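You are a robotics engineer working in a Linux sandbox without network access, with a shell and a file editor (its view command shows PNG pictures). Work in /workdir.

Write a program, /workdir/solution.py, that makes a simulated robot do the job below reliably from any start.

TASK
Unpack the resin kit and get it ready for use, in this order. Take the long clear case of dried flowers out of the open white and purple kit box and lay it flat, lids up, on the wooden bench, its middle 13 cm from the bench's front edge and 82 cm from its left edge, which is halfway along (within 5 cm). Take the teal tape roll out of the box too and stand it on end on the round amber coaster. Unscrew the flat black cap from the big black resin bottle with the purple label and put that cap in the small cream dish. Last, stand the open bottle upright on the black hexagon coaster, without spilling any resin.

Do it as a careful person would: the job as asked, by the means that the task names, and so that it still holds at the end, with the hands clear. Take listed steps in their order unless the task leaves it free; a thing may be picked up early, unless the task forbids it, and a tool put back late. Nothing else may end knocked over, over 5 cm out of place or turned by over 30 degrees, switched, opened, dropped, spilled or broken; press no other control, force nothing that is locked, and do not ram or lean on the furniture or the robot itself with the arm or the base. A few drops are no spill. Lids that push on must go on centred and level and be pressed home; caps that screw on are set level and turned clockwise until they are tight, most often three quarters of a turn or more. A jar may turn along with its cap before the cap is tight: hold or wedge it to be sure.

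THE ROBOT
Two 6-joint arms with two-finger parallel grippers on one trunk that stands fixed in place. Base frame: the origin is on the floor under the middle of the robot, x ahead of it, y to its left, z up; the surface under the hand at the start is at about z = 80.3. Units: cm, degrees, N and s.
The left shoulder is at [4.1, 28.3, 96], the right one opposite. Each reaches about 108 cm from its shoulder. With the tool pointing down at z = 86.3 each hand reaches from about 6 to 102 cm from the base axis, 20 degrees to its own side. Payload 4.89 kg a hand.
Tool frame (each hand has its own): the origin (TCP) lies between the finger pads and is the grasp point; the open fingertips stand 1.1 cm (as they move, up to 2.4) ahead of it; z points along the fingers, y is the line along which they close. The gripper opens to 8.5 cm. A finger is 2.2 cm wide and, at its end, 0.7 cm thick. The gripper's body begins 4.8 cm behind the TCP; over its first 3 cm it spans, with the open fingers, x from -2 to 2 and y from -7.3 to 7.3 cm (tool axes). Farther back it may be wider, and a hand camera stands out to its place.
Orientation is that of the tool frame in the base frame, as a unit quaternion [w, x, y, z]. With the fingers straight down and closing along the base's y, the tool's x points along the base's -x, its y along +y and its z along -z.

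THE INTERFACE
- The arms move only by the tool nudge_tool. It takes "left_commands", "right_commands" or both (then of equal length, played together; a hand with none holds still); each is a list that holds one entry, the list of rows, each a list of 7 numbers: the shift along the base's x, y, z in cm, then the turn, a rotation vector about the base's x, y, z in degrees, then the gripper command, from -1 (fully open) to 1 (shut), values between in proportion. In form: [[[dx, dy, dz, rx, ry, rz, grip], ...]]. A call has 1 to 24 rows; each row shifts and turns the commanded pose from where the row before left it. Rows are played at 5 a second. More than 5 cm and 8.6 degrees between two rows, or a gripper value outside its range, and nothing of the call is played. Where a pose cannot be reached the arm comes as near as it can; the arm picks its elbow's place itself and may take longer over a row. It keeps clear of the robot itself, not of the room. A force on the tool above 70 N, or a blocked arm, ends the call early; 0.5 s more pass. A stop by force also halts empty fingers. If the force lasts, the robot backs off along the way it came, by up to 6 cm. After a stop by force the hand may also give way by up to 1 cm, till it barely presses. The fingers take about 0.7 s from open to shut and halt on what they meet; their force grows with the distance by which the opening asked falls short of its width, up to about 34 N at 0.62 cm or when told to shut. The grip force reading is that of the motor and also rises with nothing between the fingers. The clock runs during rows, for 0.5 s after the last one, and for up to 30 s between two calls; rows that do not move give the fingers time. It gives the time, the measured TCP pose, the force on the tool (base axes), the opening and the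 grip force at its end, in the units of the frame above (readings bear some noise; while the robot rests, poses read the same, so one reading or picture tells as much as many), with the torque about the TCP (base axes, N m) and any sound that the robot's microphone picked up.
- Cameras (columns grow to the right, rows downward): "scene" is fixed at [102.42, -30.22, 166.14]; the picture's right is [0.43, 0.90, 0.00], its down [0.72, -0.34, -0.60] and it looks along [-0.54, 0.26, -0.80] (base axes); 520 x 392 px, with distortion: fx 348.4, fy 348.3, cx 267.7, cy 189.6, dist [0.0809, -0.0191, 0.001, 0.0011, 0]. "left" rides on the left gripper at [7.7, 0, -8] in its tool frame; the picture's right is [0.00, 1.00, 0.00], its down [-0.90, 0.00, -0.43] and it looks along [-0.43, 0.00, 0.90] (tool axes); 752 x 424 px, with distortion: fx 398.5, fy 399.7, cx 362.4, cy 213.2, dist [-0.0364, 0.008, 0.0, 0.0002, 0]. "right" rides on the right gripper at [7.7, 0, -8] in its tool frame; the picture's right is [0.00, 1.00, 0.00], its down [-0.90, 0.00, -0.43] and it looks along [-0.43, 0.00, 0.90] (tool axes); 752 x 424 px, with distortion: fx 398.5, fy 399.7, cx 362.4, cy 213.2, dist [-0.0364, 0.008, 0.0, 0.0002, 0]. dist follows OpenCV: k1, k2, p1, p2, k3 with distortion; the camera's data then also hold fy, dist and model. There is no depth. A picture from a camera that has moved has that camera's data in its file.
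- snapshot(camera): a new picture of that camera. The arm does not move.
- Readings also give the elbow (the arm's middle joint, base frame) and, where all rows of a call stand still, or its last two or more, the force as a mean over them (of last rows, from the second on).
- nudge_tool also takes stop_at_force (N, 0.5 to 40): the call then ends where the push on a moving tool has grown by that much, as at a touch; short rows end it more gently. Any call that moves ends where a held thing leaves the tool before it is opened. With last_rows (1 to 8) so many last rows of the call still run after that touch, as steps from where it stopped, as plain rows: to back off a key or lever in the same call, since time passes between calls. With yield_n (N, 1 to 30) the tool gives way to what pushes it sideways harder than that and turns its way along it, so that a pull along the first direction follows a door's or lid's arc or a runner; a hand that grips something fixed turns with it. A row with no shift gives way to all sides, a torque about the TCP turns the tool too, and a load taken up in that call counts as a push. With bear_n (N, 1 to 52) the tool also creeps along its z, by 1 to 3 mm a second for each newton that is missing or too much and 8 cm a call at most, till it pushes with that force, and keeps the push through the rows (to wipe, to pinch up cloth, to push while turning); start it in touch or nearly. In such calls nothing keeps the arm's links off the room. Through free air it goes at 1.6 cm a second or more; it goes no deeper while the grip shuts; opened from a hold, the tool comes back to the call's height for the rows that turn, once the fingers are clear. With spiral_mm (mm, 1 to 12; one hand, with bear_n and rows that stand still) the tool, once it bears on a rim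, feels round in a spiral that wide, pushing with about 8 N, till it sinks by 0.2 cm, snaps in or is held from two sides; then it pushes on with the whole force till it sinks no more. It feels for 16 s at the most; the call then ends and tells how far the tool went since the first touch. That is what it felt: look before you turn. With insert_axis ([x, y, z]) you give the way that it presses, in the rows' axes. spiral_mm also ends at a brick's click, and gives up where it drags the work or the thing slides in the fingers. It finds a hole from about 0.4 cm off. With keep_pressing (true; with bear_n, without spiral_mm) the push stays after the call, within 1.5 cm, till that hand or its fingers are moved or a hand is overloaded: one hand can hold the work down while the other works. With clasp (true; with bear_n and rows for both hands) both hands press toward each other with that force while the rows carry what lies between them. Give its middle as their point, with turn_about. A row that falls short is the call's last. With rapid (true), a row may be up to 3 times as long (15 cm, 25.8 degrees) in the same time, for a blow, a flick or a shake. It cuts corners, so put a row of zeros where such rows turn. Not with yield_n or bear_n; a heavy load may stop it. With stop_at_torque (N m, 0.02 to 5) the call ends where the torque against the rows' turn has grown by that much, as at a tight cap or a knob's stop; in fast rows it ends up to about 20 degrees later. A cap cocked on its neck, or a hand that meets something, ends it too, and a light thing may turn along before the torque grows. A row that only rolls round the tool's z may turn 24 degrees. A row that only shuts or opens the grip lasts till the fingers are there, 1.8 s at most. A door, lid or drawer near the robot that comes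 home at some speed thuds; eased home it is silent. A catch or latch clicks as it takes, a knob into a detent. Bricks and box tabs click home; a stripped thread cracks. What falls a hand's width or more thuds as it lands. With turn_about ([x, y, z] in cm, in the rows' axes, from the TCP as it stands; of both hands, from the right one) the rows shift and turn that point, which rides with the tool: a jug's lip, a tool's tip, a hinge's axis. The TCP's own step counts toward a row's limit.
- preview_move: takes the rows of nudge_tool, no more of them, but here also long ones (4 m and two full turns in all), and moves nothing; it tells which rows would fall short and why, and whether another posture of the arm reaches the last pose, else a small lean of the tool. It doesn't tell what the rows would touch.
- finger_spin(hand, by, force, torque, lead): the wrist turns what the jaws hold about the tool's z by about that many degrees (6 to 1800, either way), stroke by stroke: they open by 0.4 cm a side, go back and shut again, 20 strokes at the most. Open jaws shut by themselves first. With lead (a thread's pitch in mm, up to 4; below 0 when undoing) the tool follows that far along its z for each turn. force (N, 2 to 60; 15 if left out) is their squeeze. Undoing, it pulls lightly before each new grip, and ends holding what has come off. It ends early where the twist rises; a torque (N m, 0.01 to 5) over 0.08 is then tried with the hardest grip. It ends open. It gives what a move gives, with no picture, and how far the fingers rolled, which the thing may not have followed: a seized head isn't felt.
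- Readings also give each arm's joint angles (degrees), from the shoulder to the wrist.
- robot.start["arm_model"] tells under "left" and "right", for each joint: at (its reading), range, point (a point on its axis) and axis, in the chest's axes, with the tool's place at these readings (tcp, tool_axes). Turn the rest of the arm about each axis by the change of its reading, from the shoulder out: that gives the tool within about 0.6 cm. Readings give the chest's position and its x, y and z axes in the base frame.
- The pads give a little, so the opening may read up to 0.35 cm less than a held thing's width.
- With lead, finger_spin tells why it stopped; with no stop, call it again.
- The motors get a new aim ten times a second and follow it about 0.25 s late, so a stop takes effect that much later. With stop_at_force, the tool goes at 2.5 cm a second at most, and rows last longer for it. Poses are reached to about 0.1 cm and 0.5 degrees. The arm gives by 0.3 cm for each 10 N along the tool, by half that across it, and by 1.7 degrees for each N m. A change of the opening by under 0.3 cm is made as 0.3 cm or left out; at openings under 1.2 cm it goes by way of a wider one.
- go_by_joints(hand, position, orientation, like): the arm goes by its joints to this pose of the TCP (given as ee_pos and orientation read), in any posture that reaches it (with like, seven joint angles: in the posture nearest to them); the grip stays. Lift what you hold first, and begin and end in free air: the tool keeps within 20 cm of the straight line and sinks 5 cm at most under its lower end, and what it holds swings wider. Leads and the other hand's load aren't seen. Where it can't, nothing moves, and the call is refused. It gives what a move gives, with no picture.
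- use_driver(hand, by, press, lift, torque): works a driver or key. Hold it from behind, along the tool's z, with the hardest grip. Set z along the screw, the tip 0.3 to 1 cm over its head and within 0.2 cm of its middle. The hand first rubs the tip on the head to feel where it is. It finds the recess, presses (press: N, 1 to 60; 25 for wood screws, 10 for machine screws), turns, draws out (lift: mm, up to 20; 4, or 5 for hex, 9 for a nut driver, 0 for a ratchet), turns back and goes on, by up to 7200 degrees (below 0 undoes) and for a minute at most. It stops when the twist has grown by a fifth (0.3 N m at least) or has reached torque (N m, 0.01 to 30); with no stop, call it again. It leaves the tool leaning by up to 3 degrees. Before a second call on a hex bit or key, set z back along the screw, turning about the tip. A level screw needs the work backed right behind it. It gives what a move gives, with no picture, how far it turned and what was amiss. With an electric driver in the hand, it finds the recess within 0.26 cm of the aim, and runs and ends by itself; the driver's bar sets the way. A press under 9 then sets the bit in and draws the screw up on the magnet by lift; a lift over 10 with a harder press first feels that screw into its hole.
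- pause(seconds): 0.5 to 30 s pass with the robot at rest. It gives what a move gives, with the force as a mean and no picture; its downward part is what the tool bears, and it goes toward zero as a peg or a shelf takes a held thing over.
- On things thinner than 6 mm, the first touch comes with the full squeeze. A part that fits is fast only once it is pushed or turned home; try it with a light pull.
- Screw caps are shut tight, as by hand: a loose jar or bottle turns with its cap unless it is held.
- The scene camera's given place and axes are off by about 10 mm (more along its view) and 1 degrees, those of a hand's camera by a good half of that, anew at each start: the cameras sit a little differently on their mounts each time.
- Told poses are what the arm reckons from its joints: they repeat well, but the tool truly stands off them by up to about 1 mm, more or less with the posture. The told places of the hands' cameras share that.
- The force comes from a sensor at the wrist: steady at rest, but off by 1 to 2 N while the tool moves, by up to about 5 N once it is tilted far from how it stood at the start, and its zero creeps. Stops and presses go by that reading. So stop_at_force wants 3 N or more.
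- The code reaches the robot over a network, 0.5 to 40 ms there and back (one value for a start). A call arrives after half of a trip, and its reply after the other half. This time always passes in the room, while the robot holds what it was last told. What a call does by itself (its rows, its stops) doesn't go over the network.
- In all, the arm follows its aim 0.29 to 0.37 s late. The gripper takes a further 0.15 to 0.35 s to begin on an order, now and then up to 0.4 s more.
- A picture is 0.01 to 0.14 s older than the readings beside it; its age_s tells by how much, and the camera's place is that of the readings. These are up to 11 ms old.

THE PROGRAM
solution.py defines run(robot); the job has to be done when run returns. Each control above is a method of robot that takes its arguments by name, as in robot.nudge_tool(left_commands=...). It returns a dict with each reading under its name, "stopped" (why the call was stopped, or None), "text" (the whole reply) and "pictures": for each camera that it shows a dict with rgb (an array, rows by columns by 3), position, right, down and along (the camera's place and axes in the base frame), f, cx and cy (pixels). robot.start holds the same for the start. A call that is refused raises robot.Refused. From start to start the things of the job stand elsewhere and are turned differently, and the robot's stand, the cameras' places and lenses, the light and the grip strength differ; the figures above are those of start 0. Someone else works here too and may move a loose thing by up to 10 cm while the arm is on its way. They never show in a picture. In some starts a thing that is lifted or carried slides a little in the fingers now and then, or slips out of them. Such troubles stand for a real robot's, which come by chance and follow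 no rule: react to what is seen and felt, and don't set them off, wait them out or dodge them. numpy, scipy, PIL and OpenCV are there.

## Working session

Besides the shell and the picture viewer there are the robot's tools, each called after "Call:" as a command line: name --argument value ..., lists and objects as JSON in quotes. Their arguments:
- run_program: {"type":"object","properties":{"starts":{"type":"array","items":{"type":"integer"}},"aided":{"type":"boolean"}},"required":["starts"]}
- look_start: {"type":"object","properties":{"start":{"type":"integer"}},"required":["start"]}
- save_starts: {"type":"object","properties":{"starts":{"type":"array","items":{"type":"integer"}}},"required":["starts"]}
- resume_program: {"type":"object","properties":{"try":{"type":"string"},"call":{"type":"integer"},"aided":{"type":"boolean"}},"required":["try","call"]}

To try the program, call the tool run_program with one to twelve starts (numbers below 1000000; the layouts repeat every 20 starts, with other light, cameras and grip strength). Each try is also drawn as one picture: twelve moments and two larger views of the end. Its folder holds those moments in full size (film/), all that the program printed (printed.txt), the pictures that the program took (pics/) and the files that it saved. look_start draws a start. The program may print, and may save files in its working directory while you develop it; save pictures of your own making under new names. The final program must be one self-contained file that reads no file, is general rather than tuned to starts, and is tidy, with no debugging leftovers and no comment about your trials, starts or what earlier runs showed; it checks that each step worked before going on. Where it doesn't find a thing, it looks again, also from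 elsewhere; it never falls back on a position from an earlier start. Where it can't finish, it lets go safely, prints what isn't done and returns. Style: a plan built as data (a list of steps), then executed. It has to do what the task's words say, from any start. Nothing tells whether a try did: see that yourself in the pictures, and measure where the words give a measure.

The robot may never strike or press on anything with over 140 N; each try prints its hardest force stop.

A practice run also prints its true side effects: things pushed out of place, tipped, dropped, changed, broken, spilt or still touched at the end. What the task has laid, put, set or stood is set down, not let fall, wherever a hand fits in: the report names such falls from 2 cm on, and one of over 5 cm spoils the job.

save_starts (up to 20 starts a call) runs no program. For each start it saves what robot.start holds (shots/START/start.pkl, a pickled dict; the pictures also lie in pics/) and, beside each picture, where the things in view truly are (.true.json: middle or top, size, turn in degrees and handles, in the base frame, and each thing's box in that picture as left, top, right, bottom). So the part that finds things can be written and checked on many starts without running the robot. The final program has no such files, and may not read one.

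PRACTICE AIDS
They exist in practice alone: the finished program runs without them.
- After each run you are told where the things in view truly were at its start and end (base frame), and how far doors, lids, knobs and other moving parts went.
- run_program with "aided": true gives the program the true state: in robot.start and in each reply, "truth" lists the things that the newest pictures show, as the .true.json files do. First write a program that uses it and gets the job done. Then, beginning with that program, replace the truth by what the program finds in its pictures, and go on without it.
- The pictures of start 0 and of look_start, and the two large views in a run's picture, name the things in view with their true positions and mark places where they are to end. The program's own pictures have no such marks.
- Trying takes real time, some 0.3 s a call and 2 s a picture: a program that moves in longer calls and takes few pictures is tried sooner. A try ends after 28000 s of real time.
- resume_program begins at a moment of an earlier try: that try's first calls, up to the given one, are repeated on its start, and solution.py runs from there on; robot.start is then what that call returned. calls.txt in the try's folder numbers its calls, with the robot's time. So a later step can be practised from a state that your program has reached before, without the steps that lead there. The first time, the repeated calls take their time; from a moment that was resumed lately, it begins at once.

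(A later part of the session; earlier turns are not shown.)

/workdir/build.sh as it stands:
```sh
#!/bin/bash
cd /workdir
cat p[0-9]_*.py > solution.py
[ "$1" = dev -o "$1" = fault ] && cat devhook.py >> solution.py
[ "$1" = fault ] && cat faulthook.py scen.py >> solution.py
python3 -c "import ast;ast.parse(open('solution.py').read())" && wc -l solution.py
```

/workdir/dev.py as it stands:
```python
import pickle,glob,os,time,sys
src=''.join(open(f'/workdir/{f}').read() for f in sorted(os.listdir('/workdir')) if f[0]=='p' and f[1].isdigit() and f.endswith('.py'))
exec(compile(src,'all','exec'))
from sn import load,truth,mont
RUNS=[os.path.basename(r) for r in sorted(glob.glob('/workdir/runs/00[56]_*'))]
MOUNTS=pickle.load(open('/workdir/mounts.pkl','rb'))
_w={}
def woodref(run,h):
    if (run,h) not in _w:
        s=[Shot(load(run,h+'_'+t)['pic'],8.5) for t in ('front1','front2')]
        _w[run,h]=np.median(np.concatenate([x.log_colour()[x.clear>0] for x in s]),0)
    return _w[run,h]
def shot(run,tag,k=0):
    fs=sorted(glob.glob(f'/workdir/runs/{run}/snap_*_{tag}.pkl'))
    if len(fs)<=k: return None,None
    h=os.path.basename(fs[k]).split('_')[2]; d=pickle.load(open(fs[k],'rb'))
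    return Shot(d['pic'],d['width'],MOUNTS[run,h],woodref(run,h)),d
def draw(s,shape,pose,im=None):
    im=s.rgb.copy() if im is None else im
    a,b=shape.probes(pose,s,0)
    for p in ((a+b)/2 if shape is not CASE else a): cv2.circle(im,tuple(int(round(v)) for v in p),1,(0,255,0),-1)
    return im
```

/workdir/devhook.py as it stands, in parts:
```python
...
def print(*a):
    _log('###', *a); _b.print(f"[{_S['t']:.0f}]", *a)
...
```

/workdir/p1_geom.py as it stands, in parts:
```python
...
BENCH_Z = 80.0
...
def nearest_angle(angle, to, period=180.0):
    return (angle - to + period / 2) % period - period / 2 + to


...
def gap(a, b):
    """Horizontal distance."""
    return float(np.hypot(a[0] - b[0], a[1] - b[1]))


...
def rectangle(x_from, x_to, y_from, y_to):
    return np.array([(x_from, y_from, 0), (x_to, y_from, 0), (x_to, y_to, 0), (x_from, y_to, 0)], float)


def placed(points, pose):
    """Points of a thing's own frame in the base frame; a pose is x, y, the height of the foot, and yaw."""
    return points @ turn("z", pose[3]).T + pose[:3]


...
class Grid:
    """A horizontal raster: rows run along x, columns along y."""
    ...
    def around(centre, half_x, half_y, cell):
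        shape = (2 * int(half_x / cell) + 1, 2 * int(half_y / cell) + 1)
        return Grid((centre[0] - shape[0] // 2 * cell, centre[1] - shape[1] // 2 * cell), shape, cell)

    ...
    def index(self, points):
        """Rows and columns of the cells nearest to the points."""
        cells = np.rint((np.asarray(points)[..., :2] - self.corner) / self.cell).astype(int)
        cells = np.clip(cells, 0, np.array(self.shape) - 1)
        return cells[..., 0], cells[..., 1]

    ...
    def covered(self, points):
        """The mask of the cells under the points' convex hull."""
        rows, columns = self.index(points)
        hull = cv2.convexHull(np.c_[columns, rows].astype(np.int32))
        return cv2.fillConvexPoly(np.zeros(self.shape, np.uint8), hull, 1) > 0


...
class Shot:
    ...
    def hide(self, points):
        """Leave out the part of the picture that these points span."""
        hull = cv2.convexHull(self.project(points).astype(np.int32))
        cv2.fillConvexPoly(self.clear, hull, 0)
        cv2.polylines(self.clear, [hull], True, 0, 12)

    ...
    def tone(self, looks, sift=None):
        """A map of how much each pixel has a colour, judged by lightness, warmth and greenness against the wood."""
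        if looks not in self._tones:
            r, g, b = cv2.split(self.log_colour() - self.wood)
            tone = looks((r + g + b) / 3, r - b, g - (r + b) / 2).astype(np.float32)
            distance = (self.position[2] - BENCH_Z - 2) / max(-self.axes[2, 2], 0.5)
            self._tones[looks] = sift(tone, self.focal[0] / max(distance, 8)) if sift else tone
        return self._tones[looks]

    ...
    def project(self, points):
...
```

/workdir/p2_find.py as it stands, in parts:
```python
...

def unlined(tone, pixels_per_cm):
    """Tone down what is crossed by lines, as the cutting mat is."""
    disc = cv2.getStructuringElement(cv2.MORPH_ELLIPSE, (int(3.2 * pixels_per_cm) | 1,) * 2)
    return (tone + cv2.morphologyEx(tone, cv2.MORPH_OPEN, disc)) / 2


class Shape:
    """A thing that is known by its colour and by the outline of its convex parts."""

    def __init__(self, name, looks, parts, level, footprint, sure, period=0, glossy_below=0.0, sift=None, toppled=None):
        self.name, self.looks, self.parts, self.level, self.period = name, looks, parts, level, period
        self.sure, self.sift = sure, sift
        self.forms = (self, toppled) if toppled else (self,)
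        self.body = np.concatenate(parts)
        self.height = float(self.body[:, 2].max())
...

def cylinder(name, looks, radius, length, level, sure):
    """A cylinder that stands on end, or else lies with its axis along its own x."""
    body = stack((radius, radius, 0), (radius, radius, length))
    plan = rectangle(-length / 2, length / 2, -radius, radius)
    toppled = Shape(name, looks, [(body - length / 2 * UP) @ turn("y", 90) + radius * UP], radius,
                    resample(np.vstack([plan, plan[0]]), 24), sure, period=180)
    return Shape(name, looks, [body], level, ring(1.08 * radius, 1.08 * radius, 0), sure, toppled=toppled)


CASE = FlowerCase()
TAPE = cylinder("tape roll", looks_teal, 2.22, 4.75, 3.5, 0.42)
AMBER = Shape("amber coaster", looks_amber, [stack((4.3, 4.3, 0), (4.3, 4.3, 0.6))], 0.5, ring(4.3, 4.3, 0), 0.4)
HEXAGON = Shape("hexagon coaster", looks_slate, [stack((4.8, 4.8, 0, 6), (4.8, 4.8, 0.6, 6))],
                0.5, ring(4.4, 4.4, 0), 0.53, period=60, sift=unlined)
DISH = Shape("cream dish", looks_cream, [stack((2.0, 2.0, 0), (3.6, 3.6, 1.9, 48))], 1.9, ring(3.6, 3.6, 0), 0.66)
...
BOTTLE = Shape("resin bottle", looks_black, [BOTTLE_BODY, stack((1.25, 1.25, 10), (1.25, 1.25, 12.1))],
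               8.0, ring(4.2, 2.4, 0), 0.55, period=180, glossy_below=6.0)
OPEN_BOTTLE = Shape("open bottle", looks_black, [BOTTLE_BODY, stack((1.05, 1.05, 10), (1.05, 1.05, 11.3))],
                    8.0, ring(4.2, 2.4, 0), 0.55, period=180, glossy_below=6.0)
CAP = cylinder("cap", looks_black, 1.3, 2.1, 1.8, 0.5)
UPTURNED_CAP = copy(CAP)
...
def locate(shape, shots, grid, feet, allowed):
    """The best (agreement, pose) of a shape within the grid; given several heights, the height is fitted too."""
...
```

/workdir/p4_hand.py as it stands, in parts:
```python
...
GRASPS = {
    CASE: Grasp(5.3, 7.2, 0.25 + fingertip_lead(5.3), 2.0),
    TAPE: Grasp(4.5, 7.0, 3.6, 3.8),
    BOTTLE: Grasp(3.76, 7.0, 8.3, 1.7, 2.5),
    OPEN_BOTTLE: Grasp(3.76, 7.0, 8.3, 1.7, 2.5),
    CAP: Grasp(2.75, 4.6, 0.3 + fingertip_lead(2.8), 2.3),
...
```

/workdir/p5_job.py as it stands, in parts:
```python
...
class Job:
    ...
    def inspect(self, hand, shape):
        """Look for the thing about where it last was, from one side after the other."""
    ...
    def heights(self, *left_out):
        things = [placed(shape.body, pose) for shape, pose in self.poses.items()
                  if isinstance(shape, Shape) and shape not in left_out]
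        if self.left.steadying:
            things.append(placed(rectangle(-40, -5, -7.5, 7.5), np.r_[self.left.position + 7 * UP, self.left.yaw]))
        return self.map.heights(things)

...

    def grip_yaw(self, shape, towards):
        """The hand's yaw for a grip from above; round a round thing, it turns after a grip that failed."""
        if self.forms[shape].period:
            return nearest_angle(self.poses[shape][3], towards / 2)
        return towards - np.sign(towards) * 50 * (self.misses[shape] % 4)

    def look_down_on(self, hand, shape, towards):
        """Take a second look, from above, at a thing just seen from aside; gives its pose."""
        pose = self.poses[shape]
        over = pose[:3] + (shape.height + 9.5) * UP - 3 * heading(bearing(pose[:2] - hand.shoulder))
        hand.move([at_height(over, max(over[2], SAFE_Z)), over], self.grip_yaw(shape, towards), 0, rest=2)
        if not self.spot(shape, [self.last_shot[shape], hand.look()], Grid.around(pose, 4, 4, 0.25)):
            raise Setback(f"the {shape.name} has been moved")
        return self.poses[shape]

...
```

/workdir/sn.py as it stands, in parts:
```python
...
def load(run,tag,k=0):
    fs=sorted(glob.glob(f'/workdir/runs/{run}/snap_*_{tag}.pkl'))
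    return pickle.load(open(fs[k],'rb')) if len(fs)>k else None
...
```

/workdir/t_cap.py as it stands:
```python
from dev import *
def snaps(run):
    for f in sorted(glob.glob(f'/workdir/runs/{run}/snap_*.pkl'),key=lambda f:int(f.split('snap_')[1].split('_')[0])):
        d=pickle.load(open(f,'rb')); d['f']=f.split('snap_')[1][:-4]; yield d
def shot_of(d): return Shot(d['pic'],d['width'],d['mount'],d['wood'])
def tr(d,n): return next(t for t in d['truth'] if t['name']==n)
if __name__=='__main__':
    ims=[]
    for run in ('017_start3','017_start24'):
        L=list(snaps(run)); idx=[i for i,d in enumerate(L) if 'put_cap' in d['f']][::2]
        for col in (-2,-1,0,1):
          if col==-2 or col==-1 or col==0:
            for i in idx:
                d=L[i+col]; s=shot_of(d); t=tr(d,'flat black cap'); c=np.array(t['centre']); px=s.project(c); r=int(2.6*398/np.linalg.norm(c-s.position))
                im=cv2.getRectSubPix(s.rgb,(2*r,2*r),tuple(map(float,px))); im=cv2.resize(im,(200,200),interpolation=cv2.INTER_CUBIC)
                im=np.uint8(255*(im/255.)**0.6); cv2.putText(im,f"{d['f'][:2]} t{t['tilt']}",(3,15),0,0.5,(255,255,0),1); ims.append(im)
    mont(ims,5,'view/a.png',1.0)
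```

```bash
cd /workdir && cat > t_cap3.py <<'EOF'
# true vs false cap scores for single shots, under several sifts
from t_cap import *
from multiprocessing import Pool
cv2.setNumThreads(1)
def disc(size,ppc): return cv2.getStructuringElement(cv2.MORPH_ELLIPSE,(int(size*ppc)|1,)*2)
op=lambda t,p,s: cv2.morphologyEx(t,cv2.MORPH_OPEN,disc(s,p))
cl=lambda t,p,s: cv2.morphologyEx(t,cv2.MORPH_CLOSE,disc(s,p))
VAR={'none':None,'o1.5':lambda t,p:op(t,p,1.5),'o1.9':lambda t,p:op(t,p,1.9),'c.4':lambda t,p:cl(t,p,.4),'o1.5+c':lambda t,p:(op(t,p,1.5)+cl(t,p,.4))/2,
 'o1.9+c':lambda t,p:(op(t,p,1.9)+cl(t,p,.4))/2}
exec(open('t_cap3v.py').read())
def job(a):
    run,f=a
    d=pickle.load(open(f,'rb'))
    ts=[t for t in d['truth'] if t['name']=='flat black cap']
    if not ts or d['wood'] is None or d['held']: return
    t=ts[0]; c=np.array(t['centre']); dish=tr(d,'cream trinket dish')['centre']; b=tr(d,'black resin bottle')
    if c[2]>83 or gap(c,dish)<3: return
    s=shot_of(d); px=s.project(c)
    if not(150<px[0]<600 and 60<px[1]<380) or s.clear[int(px[1]),int(px[0])]<1: return
    out=f"{run[:3]}_{run[9:]:3s} {f.split('snap_')[1][:2]} t{t['tilt']:3d} {np.round(c[:2])}"; R=[]
    for k,v in VAR.items():
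        s=shot_of(d); s.hide(placed(OPEN_BOTTLE.body,np.r_[b['centre'][:2],80,b['yaw']]))
        for fm in CAP.forms: fm.sift=v
        tru=[locate(fm,[s],Grid.around(c,6,6,.25),(80.3,),lambda p:gap(p,c)<2.5) for fm in CAP.forms]
        tru=max(a*(p is not None and gap(p,c)<1) for a,p in tru)
        fal=max(locate(fm,[s],Grid.around(c,18,18,.25),(80.3,),lambda p:gap(p,c)>3 and p[0]>36)[0] for fm in CAP.forms)
        out+=f" | {tru:.2f} {fal:.2f}"; R.append((tru,fal))
    return out,R
if __name__=='__main__':
    A=[(r.split('/')[-1],f) for r in sorted(glob.glob('/workdir/runs/0[01][0-9]_*')) if int(r.split('/')[-1][:3])>=9 for f in sorted(glob.glob(r+'/snap_*inspect.pkl'))]
    RR=[]
    with Pool(2) as p:
        for o in p.imap(job,A):
            if o:
                RR.append(o[1])
                if len(sys.argv)>1: print(o[0],flush=True)
    RR=np.array(RR); m=RR[...,0]-RR[...,1]
    for i,k in enumerate(VAR): print(f"{k:10s} true med {np.median(RR[:,i,0]):.2f} min {np.sort(RR[:,i,0])[:4].round(2)} false med {np.median(RR[:,i,1]):.2f} max {RR[:,i,1].max():.2f} wins {np.mean(m[:,i]>0):.2f} margin med {np.median(m[:,i]):.2f} n={len(m)}")
EOF
echo > t_cap3v.py; time python3 t_cap3.py v
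```

```text
010_12  39 t  0 [59. -9.] | 0.67 0.52 | 0.55 0.44 | 0.40 0.40 | 0.63 0.37 | 0.64 0.38 | 0.60 0.36
011_35  39 t  0 [60.  2.] | 0.61 0.51 | 0.50 0.42 | 0.49 0.41 | 0.61 0.49 | 0.59 0.39 | 0.63 0.39
011_37  35 t  0 [ 62. -32.] | 0.73 0.37 | 0.55 0.00 | 0.47 0.00 | 0.73 0.34 | 0.67 0.22 | 0.64 0.22
014_19  39 t 90 [65. -4.] | 0.00 0.47 | 0.00 0.35 | 0.00 0.27 | 0.00 0.36 | 0.00 0.35 | 0.00 0.29
014_19  40 t 90 [65. -4.] | 0.63 0.73 | 0.61 0.55 | 0.58 0.42 | 0.64 0.58 | 0.64 0.57 | 0.63 0.51
014_19  41 t 90 [65. -4.] | 0.00 0.43 | 0.00 0.42 | 0.00 0.35 | 0.00 0.40 | 0.00 0.41 | 0.00 0.37
014_19  45 t 90 [65. -4.] | 0.71 0.56 | 0.66 0.42 | 0.58 0.37 | 0.70 0.38 | 0.66 0.38 | 0.65 0.36
014_3   39 t102 [56. -7.] | 0.00 0.42 | 0.00 0.41 | 0.00 0.39 | 0.00 0.40 | 0.00 0.39 | 0.00 0.40
014_3   40 t102 [56. -7.] | 0.57 0.35 | 0.56 0.43 | 0.56 0.38 | 0.68 0.34 | 0.62 0.41 | 0.61 0.33
014_3   41 t102 [56. -7.] | 0.00 0.51 | 0.00 0.43 | 0.00 0.42 | 0.00 0.47 | 0.00 0.39 | 0.00 0.36
014_3   45 t102 [56. -8.] | 0.67 0.45 | 0.37 0.29 | 0.00 0.30 | 0.67 0.41 | 0.50 0.30 | 0.45 0.29
014_3   46 t102 [56. -8.] | 0.74 0.62 | 0.52 0.42 | 0.51 0.38 | 0.60 0.38 | 0.63 0.41 | 0.60 0.39
014_3   50 t102 [56. -8.] | 0.66 0.42 | 0.41 0.41 | 0.33 0.42 | 0.63 0.40 | 0.44 0.41 | 0.40 0.40
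014_4   39 t  0 [52. -5.] | 0.69 0.39 | 0.50 0.38 | 0.40 0.32 | 0.69 0.39 | 0.62 0.39 | 0.59 0.36
014_4   40 t  0 [52. -5.] | 0.80 0.57 | 0.73 0.33 | 0.63 0.30 | 0.80 0.42 | 0.78 0.30 | 0.75 0.30
014_4   44 t  0 [52. -5.] | 0.78 0.45 | 0.65 0.34 | 0.59 0.31 | 0.78 0.35 | 0.74 0.35 | 0.71 0.33
014_4   48 t  0 [52. -5.] | 0.55 0.39 | 0.34 0.31 | 0.19 0.30 | 0.55 0.32 | 0.49 0.32 | 0.47 0.31
016_24  34 t  0 [ 58. -26.] | 0.83 0.42 | 0.76 0.47 | 0.72 0.42 | 0.83 0.34 | 0.80 0.38 | 0.79 0.37
016_24  38 t  0 [ 58. -26.] | 0.84 0.42 | 0.71 0.24 | 0.59 0.22 | 0.83 0.41 | 0.79 0.31 | 0.76 0.35
016_24  39 t  0 [ 58. -26.] | 0.84 0.44 | 0.75 0.40 | 0.69 0.35 | 0.84 0.32 | 0.81 0.33 | 0.80 0.30
017_24  35 t 90 [65. -8.] | 0.71 0.55 | 0.55 0.50 | 0.49 0.45 | 0.71 0.46 | 0.65 0.45 | 0.61 0.42
017_24  38 t 90 [ 58. -26.] | 0.74 0.49 | 0.23 0.39 | 0.12 0.19 | 0.76 0.32 | 0.64 0.34 | 0.61 0.25
017_24  42 t180 [ 58. -23.] | 0.81 0.42 | 0.78 0.30 | 0.74 0.10 | 0.80 0.31 | 0.80 0.30 | 0.78 0.21
017_24  46 t 90 [ 58. -19.] | 0.75 0.58 | 0.47 0.45 | 0.33 0.30 | 0.73 0.42 | 0.68 0.42 | 0.64 0.33
017_24  50 t  0 [ 59. -16.] | 0.83 0.66 | 0.74 0.48 | 0.72 0.40 | 0.78 0.40 | 0.79 0.42 | 0.78 0.37
017_24  54 t 90 [ 59. -12.] | 0.71 0.42 | 0.29 0.43 | 0.23 0.30 | 0.71 0.34 | 0.57 0.40 | 0.53 0.32
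017_24  59 t 90 [ 59. -12.] | 0.71 0.50 | 0.30 0.43 | 0.15 0.37 | 0.70 0.39 | 0.58 0.41 | 0.53 0.36
017_3   35 t  0 [ 62. -18.] | 0.72 0.45 | 0.60 0.43 | 0.58 0.36 | 0.64 0.41 | 0.66 0.37 | 0.65 0.33
017_3   38 t  0 [ 60. -24.] | 0.71 0.42 | 0.50 0.32 | 0.44 0.28 | 0.67 0.39 | 0.66 0.26 | 0.62 0.28
017_3   42 t 90 [ 60. -21.] | 0.69 0.59 | 0.00 0.40 | 0.00 0.25 | 0.55 0.41 | 0.39 0.33 | 0.36 0.30
017_3   46 t180 [ 61. -17.] | 0.81 0.60 | 0.77 0.46 | 0.79 0.46 | 0.73 0.45 | 0.77 0.45 | 0.78 0.44
017_3   50 t 90 [ 61. -14.] | 0.72 0.72 | 0.53 0.51 | 0.40 0.48 | 0.59 0.41 | 0.58 0.47 | 0.51 0.45
017_3   54 t  0 [ 61. -10.] | 0.69 0.80 | 0.56 0.45 | 0.50 0.43 | 0.63 0.47 | 0.64 0.43 | 0.59 0.43
017_3   59 t  0 [ 61. -10.] | 0.67 0.80 | 0.49 0.48 | 0.41 0.34 | 0.63 0.42 | 0.60 0.49 | 0.57 0.37
018_1   39 t  0 [ 55. -46.] | 0.87 0.58 | 0.83 0.24 | 0.80 0.21 | 0.87 0.36 | 0.86 0.31 | 0.85 0.36
018_13  39 t  0 [ 73. -15.] | 0.67 0.69 | 0.51 0.48 | 0.50 0.42 | 0.61 0.42 | 0.62 0.45 | 0.60 0.43
018_13  40 t  0 [ 73. -15.] | 0.62 0.54 | 0.61 0.35 | 0.49 0.34 | 0.00 0.40 | 0.60 0.38 | 0.54 0.34
018_13  44 t  0 [ 73. -15.] | 0.63 0.73 | 0.52 0.48 | 0.59 0.34 | 0.56 0.49 | 0.58 0.49 | 0.55 0.37
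018_13  48 t  0 [ 73. -15.] | 0.65 0.83 | 0.57 0.47 | 0.62 0.37 | 0.56 0.52 | 0.58 0.52 | 0.57 0.41
018_14  47 t  0 [65. -2.] | 0.76 0.57 | 0.58 0.39 | 0.00 0.33 | 0.74 0.40 | 0.70 0.35 | 0.62 0.31
018_5   39 t  0 [68. -7.] | 0.70 0.54 | 0.63 0.46 | 0.60 0.39 | 0.63 0.37 | 0.66 0.45 | 0.63 0.42
018_6   39 t  0 [ 69. -17.] | 0.66 0.53 | 0.49 0.48 | 0.33 0.43 | 0.59 0.40 | 0.60 0.35 | 0.57 0.31
018_6   40 t  0 [ 69. -17.] | 0.56 0.70 | 0.53 0.49 | 0.36 0.49 | 0.46 0.42 | 0.48 0.46 | 0.39 0.45
018_6   44 t  0 [ 69. -17.] | 0.74 0.58 | 0.52 0.45 | 0.51 0.36 | 0.63 0.42 | 0.63 0.46 | 0.60 0.33
018_8   39 t  0 [ 66. -21.] | 0.73 0.55 | 0.66 0.47 | 0.61 0.39 | 0.63 0.40 | 0.68 0.45 | 0.64 0.41
none       true med 0.71 min [0. 0. 0. 0.] false med 0.53 max 0.83 wins 0.76 margin med 0.17 n=45
o1.5       true med 0.53 min [0. 0. 0. 0.] false med 0.43 max 0.55 wins 0.82 margin med 0.09 n=45
o1.9       true med 0.49 min [0. 0. 0. 0.] false med 0.36 max 0.49 wins 0.67 margin med 0.08 n=45
c.4        true med 0.64 min [0. 0. 0. 0.] false med 0.40 max 0.58 wins 0.89 margin med 0.25 n=45
o1.5+c     true med 0.63 min [0. 0. 0. 0.] false med 0.39 max 0.57 wins 0.91 margin med 0.21 n=45
o1.9+c     true med 0.60 min [0. 0. 0. 0.] false med 0.36 max 0.51 wins 0.89 margin med 0.22 n=45
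real	1m20.156s
user	2m35.387s
sys	0m0.951s
```

```bash
cd /workdir && cat > t_cap3v.py <<'EOF'
VAR={'c.3':lambda t,p:cl(t,p,.3),'c.55':lambda t,p:cl(t,p,.55),'c.4+.25o1.9':lambda t,p:(op(t,p,1.9)+3*cl(t,p,.4))/4,'c.4+.33o1.7':lambda t,p:(op(t,p,1.7)+2*cl(t,p,.4))/3,
'c.55+.33o1.9':lambda t,p:(op(t,p,1.9)+2*cl(t,p,.55))/3}
EOF
time python3 t_cap3.py
```

```text
c.3        true med 0.64 min [0. 0. 0. 0.] false med 0.40 max 0.69 wins 0.87 margin med 0.25 n=45
c.55       true med 0.64 min [0. 0. 0. 0.] false med 0.36 max 0.47 wins 0.89 margin med 0.26 n=45
c.4+.25o1.9 true med 0.64 min [0. 0. 0. 0.] false med 0.37 max 0.55 wins 0.91 margin med 0.27 n=45
c.4+.33o1.7 true med 0.63 min [0. 0. 0. 0.] false med 0.37 max 0.57 wins 0.91 margin med 0.24 n=45
c.55+.33o1.9 true med 0.62 min [0. 0. 0. 0.] false med 0.34 max 0.44 wins 0.91 margin med 0.25 n=45
real	1m2.149s
user	2m1.709s
sys	0m0.634s
```

```bash
cd /workdir && python3 - <<'EOF'
s=open('p2_find.py').read()
old=s[s.index('def unlined('):s.index('class Shape:')]
new='''def filtered(tone, operation, pixels):
    return cv2.morphologyEx(tone, operation, cv2.getStructuringElement(cv2.MORPH_ELLIPSE, (int(pixels) | 1,) * 2))


def unlined(tone, pixels_per_cm):
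    """Tone down what is crossed by lines, as the cutting mat is."""
    return (tone + filtered(tone, cv2.MORPH_OPEN, 3.2 * pixels_per_cm)) / 2


def without_squares(tone, pixels_per_cm):
    """Smooth over the cutting mat's lines, so that the squares between them do not pass for a small dark thing."""
    return (filtered(tone, cv2.MORPH_OPEN, 1.9 * pixels_per_cm)
            + 2 * filtered(tone, cv2.MORPH_CLOSE, 0.55 * pixels_per_cm)) / 3


'''
s=s.replace(old,new)
s=s.replace("def cylinder(name, looks, radius, length, level, sure):","def cylinder(name, looks, radius, length, level, sure, sift=None):")
s=s.replace("24), sure, period=180)\n","24), sure, period=180, sift=sift)\n")
s=s.replace("0), sure, toppled=toppled)","0), sure, sift=sift, toppled=toppled)")
s=s.replace('looks_black, 1.3, 2.1, 1.8, 0.5)','looks_black, 1.3, 2.1, 1.8, 0.45, without_squares)')
s=s.replace('''        if looks not in self._tones:''','XX')
open('p2_find.py','w').write(s)
s=open('p1_geom.py').read()
s=s.replace("if looks not in self._tones:","if (looks, sift) not in self._tones:").replace("self._tones[looks] = sift","self._tones[looks, sift] = sift").replace("return self._tones[looks]","return self._tones[looks, sift]")
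open('p1_geom.py','w').write(s)
EOF
cat > t_cap3v.py <<'EOF'
VAR={'new':without_squares}
EOF
python3 t_cap3.py v | awk '{print $1,$2,$(NF-1),$NF}' | paste - - - ; python3 t_cap2.py 0 010_start12 011_start35 011_start37 014_start19 014_start3 014_start4 016_start24 017_start24 017_start3 018_start1 018_start13 018_start14 018_start5 018_start6 018_start8
```

```text
010_12 39 0.58 0.33	011_35 39 0.62 0.34	011_37 35 0.68 0.26
014_19 39 0.00 0.29	014_19 40 0.63 0.44	014_19 41 0.00 0.35
014_19 45 0.67 0.33	014_3 39 0.00 0.40	014_3 40 0.64 0.34
014_3 41 0.00 0.34	014_3 45 0.56 0.30	014_3 46 0.65 0.35
014_3 50 0.56 0.40	014_4 39 0.63 0.38	014_4 40 0.77 0.30
014_4 44 0.74 0.40	014_4 48 0.50 0.34	016_24 34 0.80 0.35
016_24 38 0.76 0.33	016_24 39 0.81 0.27	017_24 35 0.66 0.35
017_24 38 0.68 0.25	017_24 42 0.79 0.23	017_24 46 0.67 0.34
017_24 50 0.77 0.35	017_24 54 0.56 0.31	017_24 59 0.57 0.32
017_3 35 0.64 0.32	017_3 38 0.64 0.27	017_3 42 0.40 0.31
017_3 46 0.75 0.39	017_3 50 0.54 0.40	017_3 54 0.59 0.37
017_3 59 0.58 0.34	018_1 39 0.86 0.30	018_13 39 0.59 0.39
018_13 40 0.54 0.33	018_13 44 0.54 0.33	018_13 48 0.54 0.35
018_14 47 0.66 0.31	018_5 39 0.62 0.37	018_6 39 0.57 0.30
018_6 40 0.41 0.39	018_6 44 0.58 0.37	018_8 39 0.61 0.36
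new true 0.25 n=45		
010_12 40 t  0 | 0.58(0.1) 0.56(0.1) | 0.52(0.1) 0.42(0.2) | m-0.70 sd0.03 | m-0.43 sd0.11
011_35 40 t  0 | 0.62(0.1) 0.59(0.3) | 0.54(0.1) 0.43(0.3) | m-0.69 sd0.05 | m-0.51 sd0.10
011_37 36 t  0 | 0.68(0.3) 0.64(0.7) | 0.61(0.2) 0.47(0.3) | m-0.60 sd0.07 | m-0.96 sd0.04
014_19 42 t 90 | 0.56(2.6) 0.62(2.3) | 0.36(0.2) 0.40(0.4) | m-0.85 sd0.48 | m-0.97 sd0.19
014_19 46 t 90 | 0.51(0.2) 0.67(0.2) | 0.42(0.2) 0.59(0.0) | m-0.86 sd0.23 | m-0.71 sd0.51
014_3 42 t102 | 0.52(6.6) 0.56(6.2) | 0.28(6.7) 0.32(6.2) | m-2.33 sd0.04 | m-0.30 sd0.14
014_3 51 t102 | 0.54(0.1) 0.56(0.3) | 0.52(0.1) 0.63(0.2) | m-0.99 sd0.51 | m-1.14 sd0.16
014_4 41 t  0 | 0.77(0.4) 0.72(0.6) | 0.77(0.4) 0.72(0.6) | m-0.71 sd0.05 | m0.00 sd0.00
014_4 45 t  0 | 0.74(0.4) 0.68(0.6) | 0.48(0.3) 0.43(0.6) | m-0.74 sd0.09 | m-0.63 sd0.10
014_4 49 t  0 | 0.50(0.3) 0.48(0.8) | 0.44(0.1) 0.33(0.4) | m-0.11 sd0.14 | m-0.76 sd0.12
016_24 35 t  0 | 0.80(0.2) 0.74(0.4) | 0.69(0.1) 0.55(0.2) | m-0.81 sd0.03 | m-1.05 sd0.02
016_24 40 t  0 | 0.81(0.2) 0.76(0.4) | 0.67(0.1) 0.54(0.3) | m-0.86 sd0.04 | m-0.92 sd0.06
017_24 36 t 90 | 0.51(0.2) 0.66(0.1) | 0.52(0.2) 0.65(0.0) | m-0.82 sd0.29 | m-0.80 sd0.32
017_24 39 t 90 | 0.47(0.5) 0.68(0.3) | 0.52(0.2) 0.68(0.1) | m-0.94 sd0.35 | m-1.18 sd0.18
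017_24 43 t180 | 0.79(0.1) 0.72(0.4) | 0.74(0.1) 0.60(0.2) | m-1.88 sd0.30 | m-1.94 sd0.22
017_24 47 t 90 | 0.52(0.6) 0.67(0.5) | 0.51(0.1) 0.64(0.1) | m-0.98 sd0.23 | m-1.01 sd0.37
017_24 51 t  0 | 0.77(0.3) 0.71(0.5) | 0.65(0.1) 0.53(0.5) | m-0.88 sd0.04 | m-0.85 sd0.07
017_24 55 t 90 | 0.40(0.2) 0.56(0.6) | 0.50(0.1) 0.58(0.1) | m-0.84 sd0.38 | m-1.03 sd0.21
017_24 60 t 90 | 0.40(0.3) 0.57(0.6) | 0.48(0.1) 0.59(0.1) | m-0.85 sd0.31 | m-0.95 sd0.20
017_3 36 t  0 | 0.64(0.1) 0.61(0.4) | 0.66(0.1) 0.49(0.2) | m-0.84 sd0.02 | m-0.96 sd0.06
017_3 39 t  0 | 0.64(0.2) 0.60(0.4) | 0.65(0.2) 0.51(0.2) | m-0.87 sd0.01 | m-0.94 sd0.05
017_3 43 t 90 | 0.32(0.6) 0.42(0.2) | 0.39(0.2) 0.56(0.1) | m-0.87 sd0.41 | m-1.09 sd0.14
017_3 47 t180 | 0.75(0.1) 0.71(0.3) | 0.79(0.1) 0.63(0.1) | m-2.10 sd0.18 | m-2.15 sd0.14
017_3 51 t 90 | 0.37(0.2) 0.54(0.5) | 0.44(0.2) 0.57(0.1) | m-0.94 sd0.18 | m-1.10 sd0.42
017_3 55 t  0 | 0.59(0.2) 0.54(0.4) | 0.59(0.1) 0.48(0.2) | m-0.90 sd0.01 | m-0.74 sd0.09
017_3 60 t  0 | 0.58(0.2) 0.52(0.4) | 0.59(0.1) 0.47(0.2) | m-0.83 sd0.02 | m-0.73 sd0.09
018_1 40 t  0 | 0.86(0.2) 0.82(0.5) | 0.76(0.1) 0.62(0.5) | m-0.89 sd0.04 | m-1.08 sd0.04
018_13 41 t  0 | 0.56(6.5) 0.62(6.4) | 0.57(0.1) 0.53(0.1) | m-0.80 sd0.02 | m-0.81 sd0.02
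018_13 45 t  0 | 0.52(0.1) 0.54(0.4) | 0.58(0.1) 0.47(0.2) | m-0.78 sd0.01 | m-0.68 sd0.09
018_13 49 t  0 | 0.54(0.1) 0.54(0.4) | 0.60(0.1) 0.43(0.2) | m-0.81 sd0.02 | m-1.06 sd0.02
018_13 52 t  0 | 0.47(0.1) 0.48(0.1) | 0.56(0.1) 0.48(0.2) | m-1.02 sd0.03 | m-1.09 sd0.02
018_13 56 t  0 | 0.40(0.1) 0.44(0.1) | 0.54(0.1) 0.46(0.2) | m-0.99 sd0.04 | m-1.05 sd0.02
018_13 60 t  0 | 0.43(0.1) 0.44(0.1) | 0.53(0.1) 0.48(0.2) | m-1.03 sd0.03 | m-1.11 sd0.02
018_13 64 t  0 | 0.43(0.1) 0.40(0.4) | 0.54(0.1) 0.48(0.2) | m-0.99 sd0.02 | m-1.04 sd0.02
018_14 48 t  0 | 0.66(0.1) 0.61(0.2) | 0.57(0.1) 0.33(1.9) | m-0.70 sd0.02 | m-0.47 sd0.13
018_5 40 t  0 | 0.62(0.2) 0.59(0.5) | 0.59(0.2) 0.45(0.4) | m-0.75 sd0.02 | m-0.62 sd0.08
018_6 45 t  0 | 0.58(0.1) 0.56(0.2) | 0.62(0.1) 0.48(0.2) | m-0.77 sd0.01 | m-0.87 sd0.06
018_8 40 t  0 | 0.61(0.1) 0.57(0.3) | 0.61(0.1) 0.50(0.2) | m-0.78 sd0.01 | m-0.83 sd0.06
```

```bash
cd /workdir && python3 - <<'EOF'
s=open('p5_job.py').read()
old=s[s.index('    def grip_yaw('):s.index('    def look_down_on(')]
new='''    def grip_yaw(self, shape, towards):
        """The hand's yaw for a grip from above; round a round thing, the one with most room that has not failed yet."""
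        pose = self.poses[shape]
        if self.forms[shape].period:
            return nearest_angle(pose[3], towards / 2)
        tall = self.heights(shape) > pose[2] - BENCH_Z + GRASPS[shape].height + 1.8
        yaws = sorted(towards - np.sign(towards) * np.arange(0, 180, 36), key=lambda yaw: np.sum(
            tall & self.map.grid.covered(placed(rectangle(-2.5, 2.5, -8, 8), np.r_[pose[:3], yaw]))))
        return yaws[self.misses[shape] % len(yaws)]

'''
s=s.replace(old,new)
open('p5_job.py','w').write(s)
EOF
cat > scen.py <<'EOF'
def SCENARIO(rng, drops, moves):
    for shape in (CASE, TAPE, BOTTLE, AMBER, DISH, HEXAGON):
        if rng.random() < 0.7:
            when = rng.choice(['early', 'late'] + ['steady'] * (shape is BOTTLE))
            moves[shape, str(when)] = rng.uniform(1.5, 5 if shape in (CASE, TAPE) else 10)
EOF
./build.sh fault; cat st.py
```

```text
1381 solution.py
# st.py runprefix : stats of dev logs
import sys,glob,re,collections,numpy as np
S=collections.defaultdict(list)
for pre in sys.argv[1:]:
  for f in sorted(glob.glob(f'/workdir/runs/{pre}*/log.txt')):
    run=f.split('/')[-2]; L=open(f).read().split('\n')
    for i,l in enumerate(L):
        m=re.match(r'\s+LOC (.*) n=(\d+) s=([\d.]+) (\[.*?\]|None)(?: err=(\[.*?\]))?',l)
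        if m:
            s=float(m[3]); e=eval(m[5]) if m[5] else [0,0,0]
            ctx=next((x.split()[-1] for x in L[i::-1] if ' snap ' in x),'')
            n=re.match(r'\s+NEAR (.*) s=([-\d.]+) (\[.*?\])(?: err=(\[.*?\]))?',L[i+1])
            if n and (np.hypot(*e[:2])>1.5 or s<float(n[2])): s=float(n[2]); e=eval(n[4]) if n[4] else [0,0,0]
            S[m[1],ctx].append((s,np.hypot(*e[:2]),abs(e[2]),run))
        m=re.match(r'\s+AGREE (.*) s=([-\d.]+)',l)
        if m: S[m[1],'agree'].append((float(m[2]),0,0,run))
    ev=[l.split()[1]+':'+l.split()[2].split('<')[0] for l in L if re.search(r'feel_way<take_up',l)]
    th=[l.split()[1] for l in L if 'heard' in l]
    print(run,'regrips',ev,'heard',th,'short',sum('out of reach' in l for l in L), 'inspects',sum(l.endswith(' inspect') for l in L))
for k,v in sorted(S.items()):
    a=np.array([x[:3] for x in v]); print(f'{k[0]:16s}{k[1]:14s} n={len(v):3d} s min {a[:,0].min():.2f} ({v[a[:,0].argmin()][3][4:]}) med {np.median(a[:,0]):.2f} | exy max {a[:,1].max():.2f} ({v[a[:,1].argmax()][3][4:]}) | ez max {a[:,2].max():.2f}')
```

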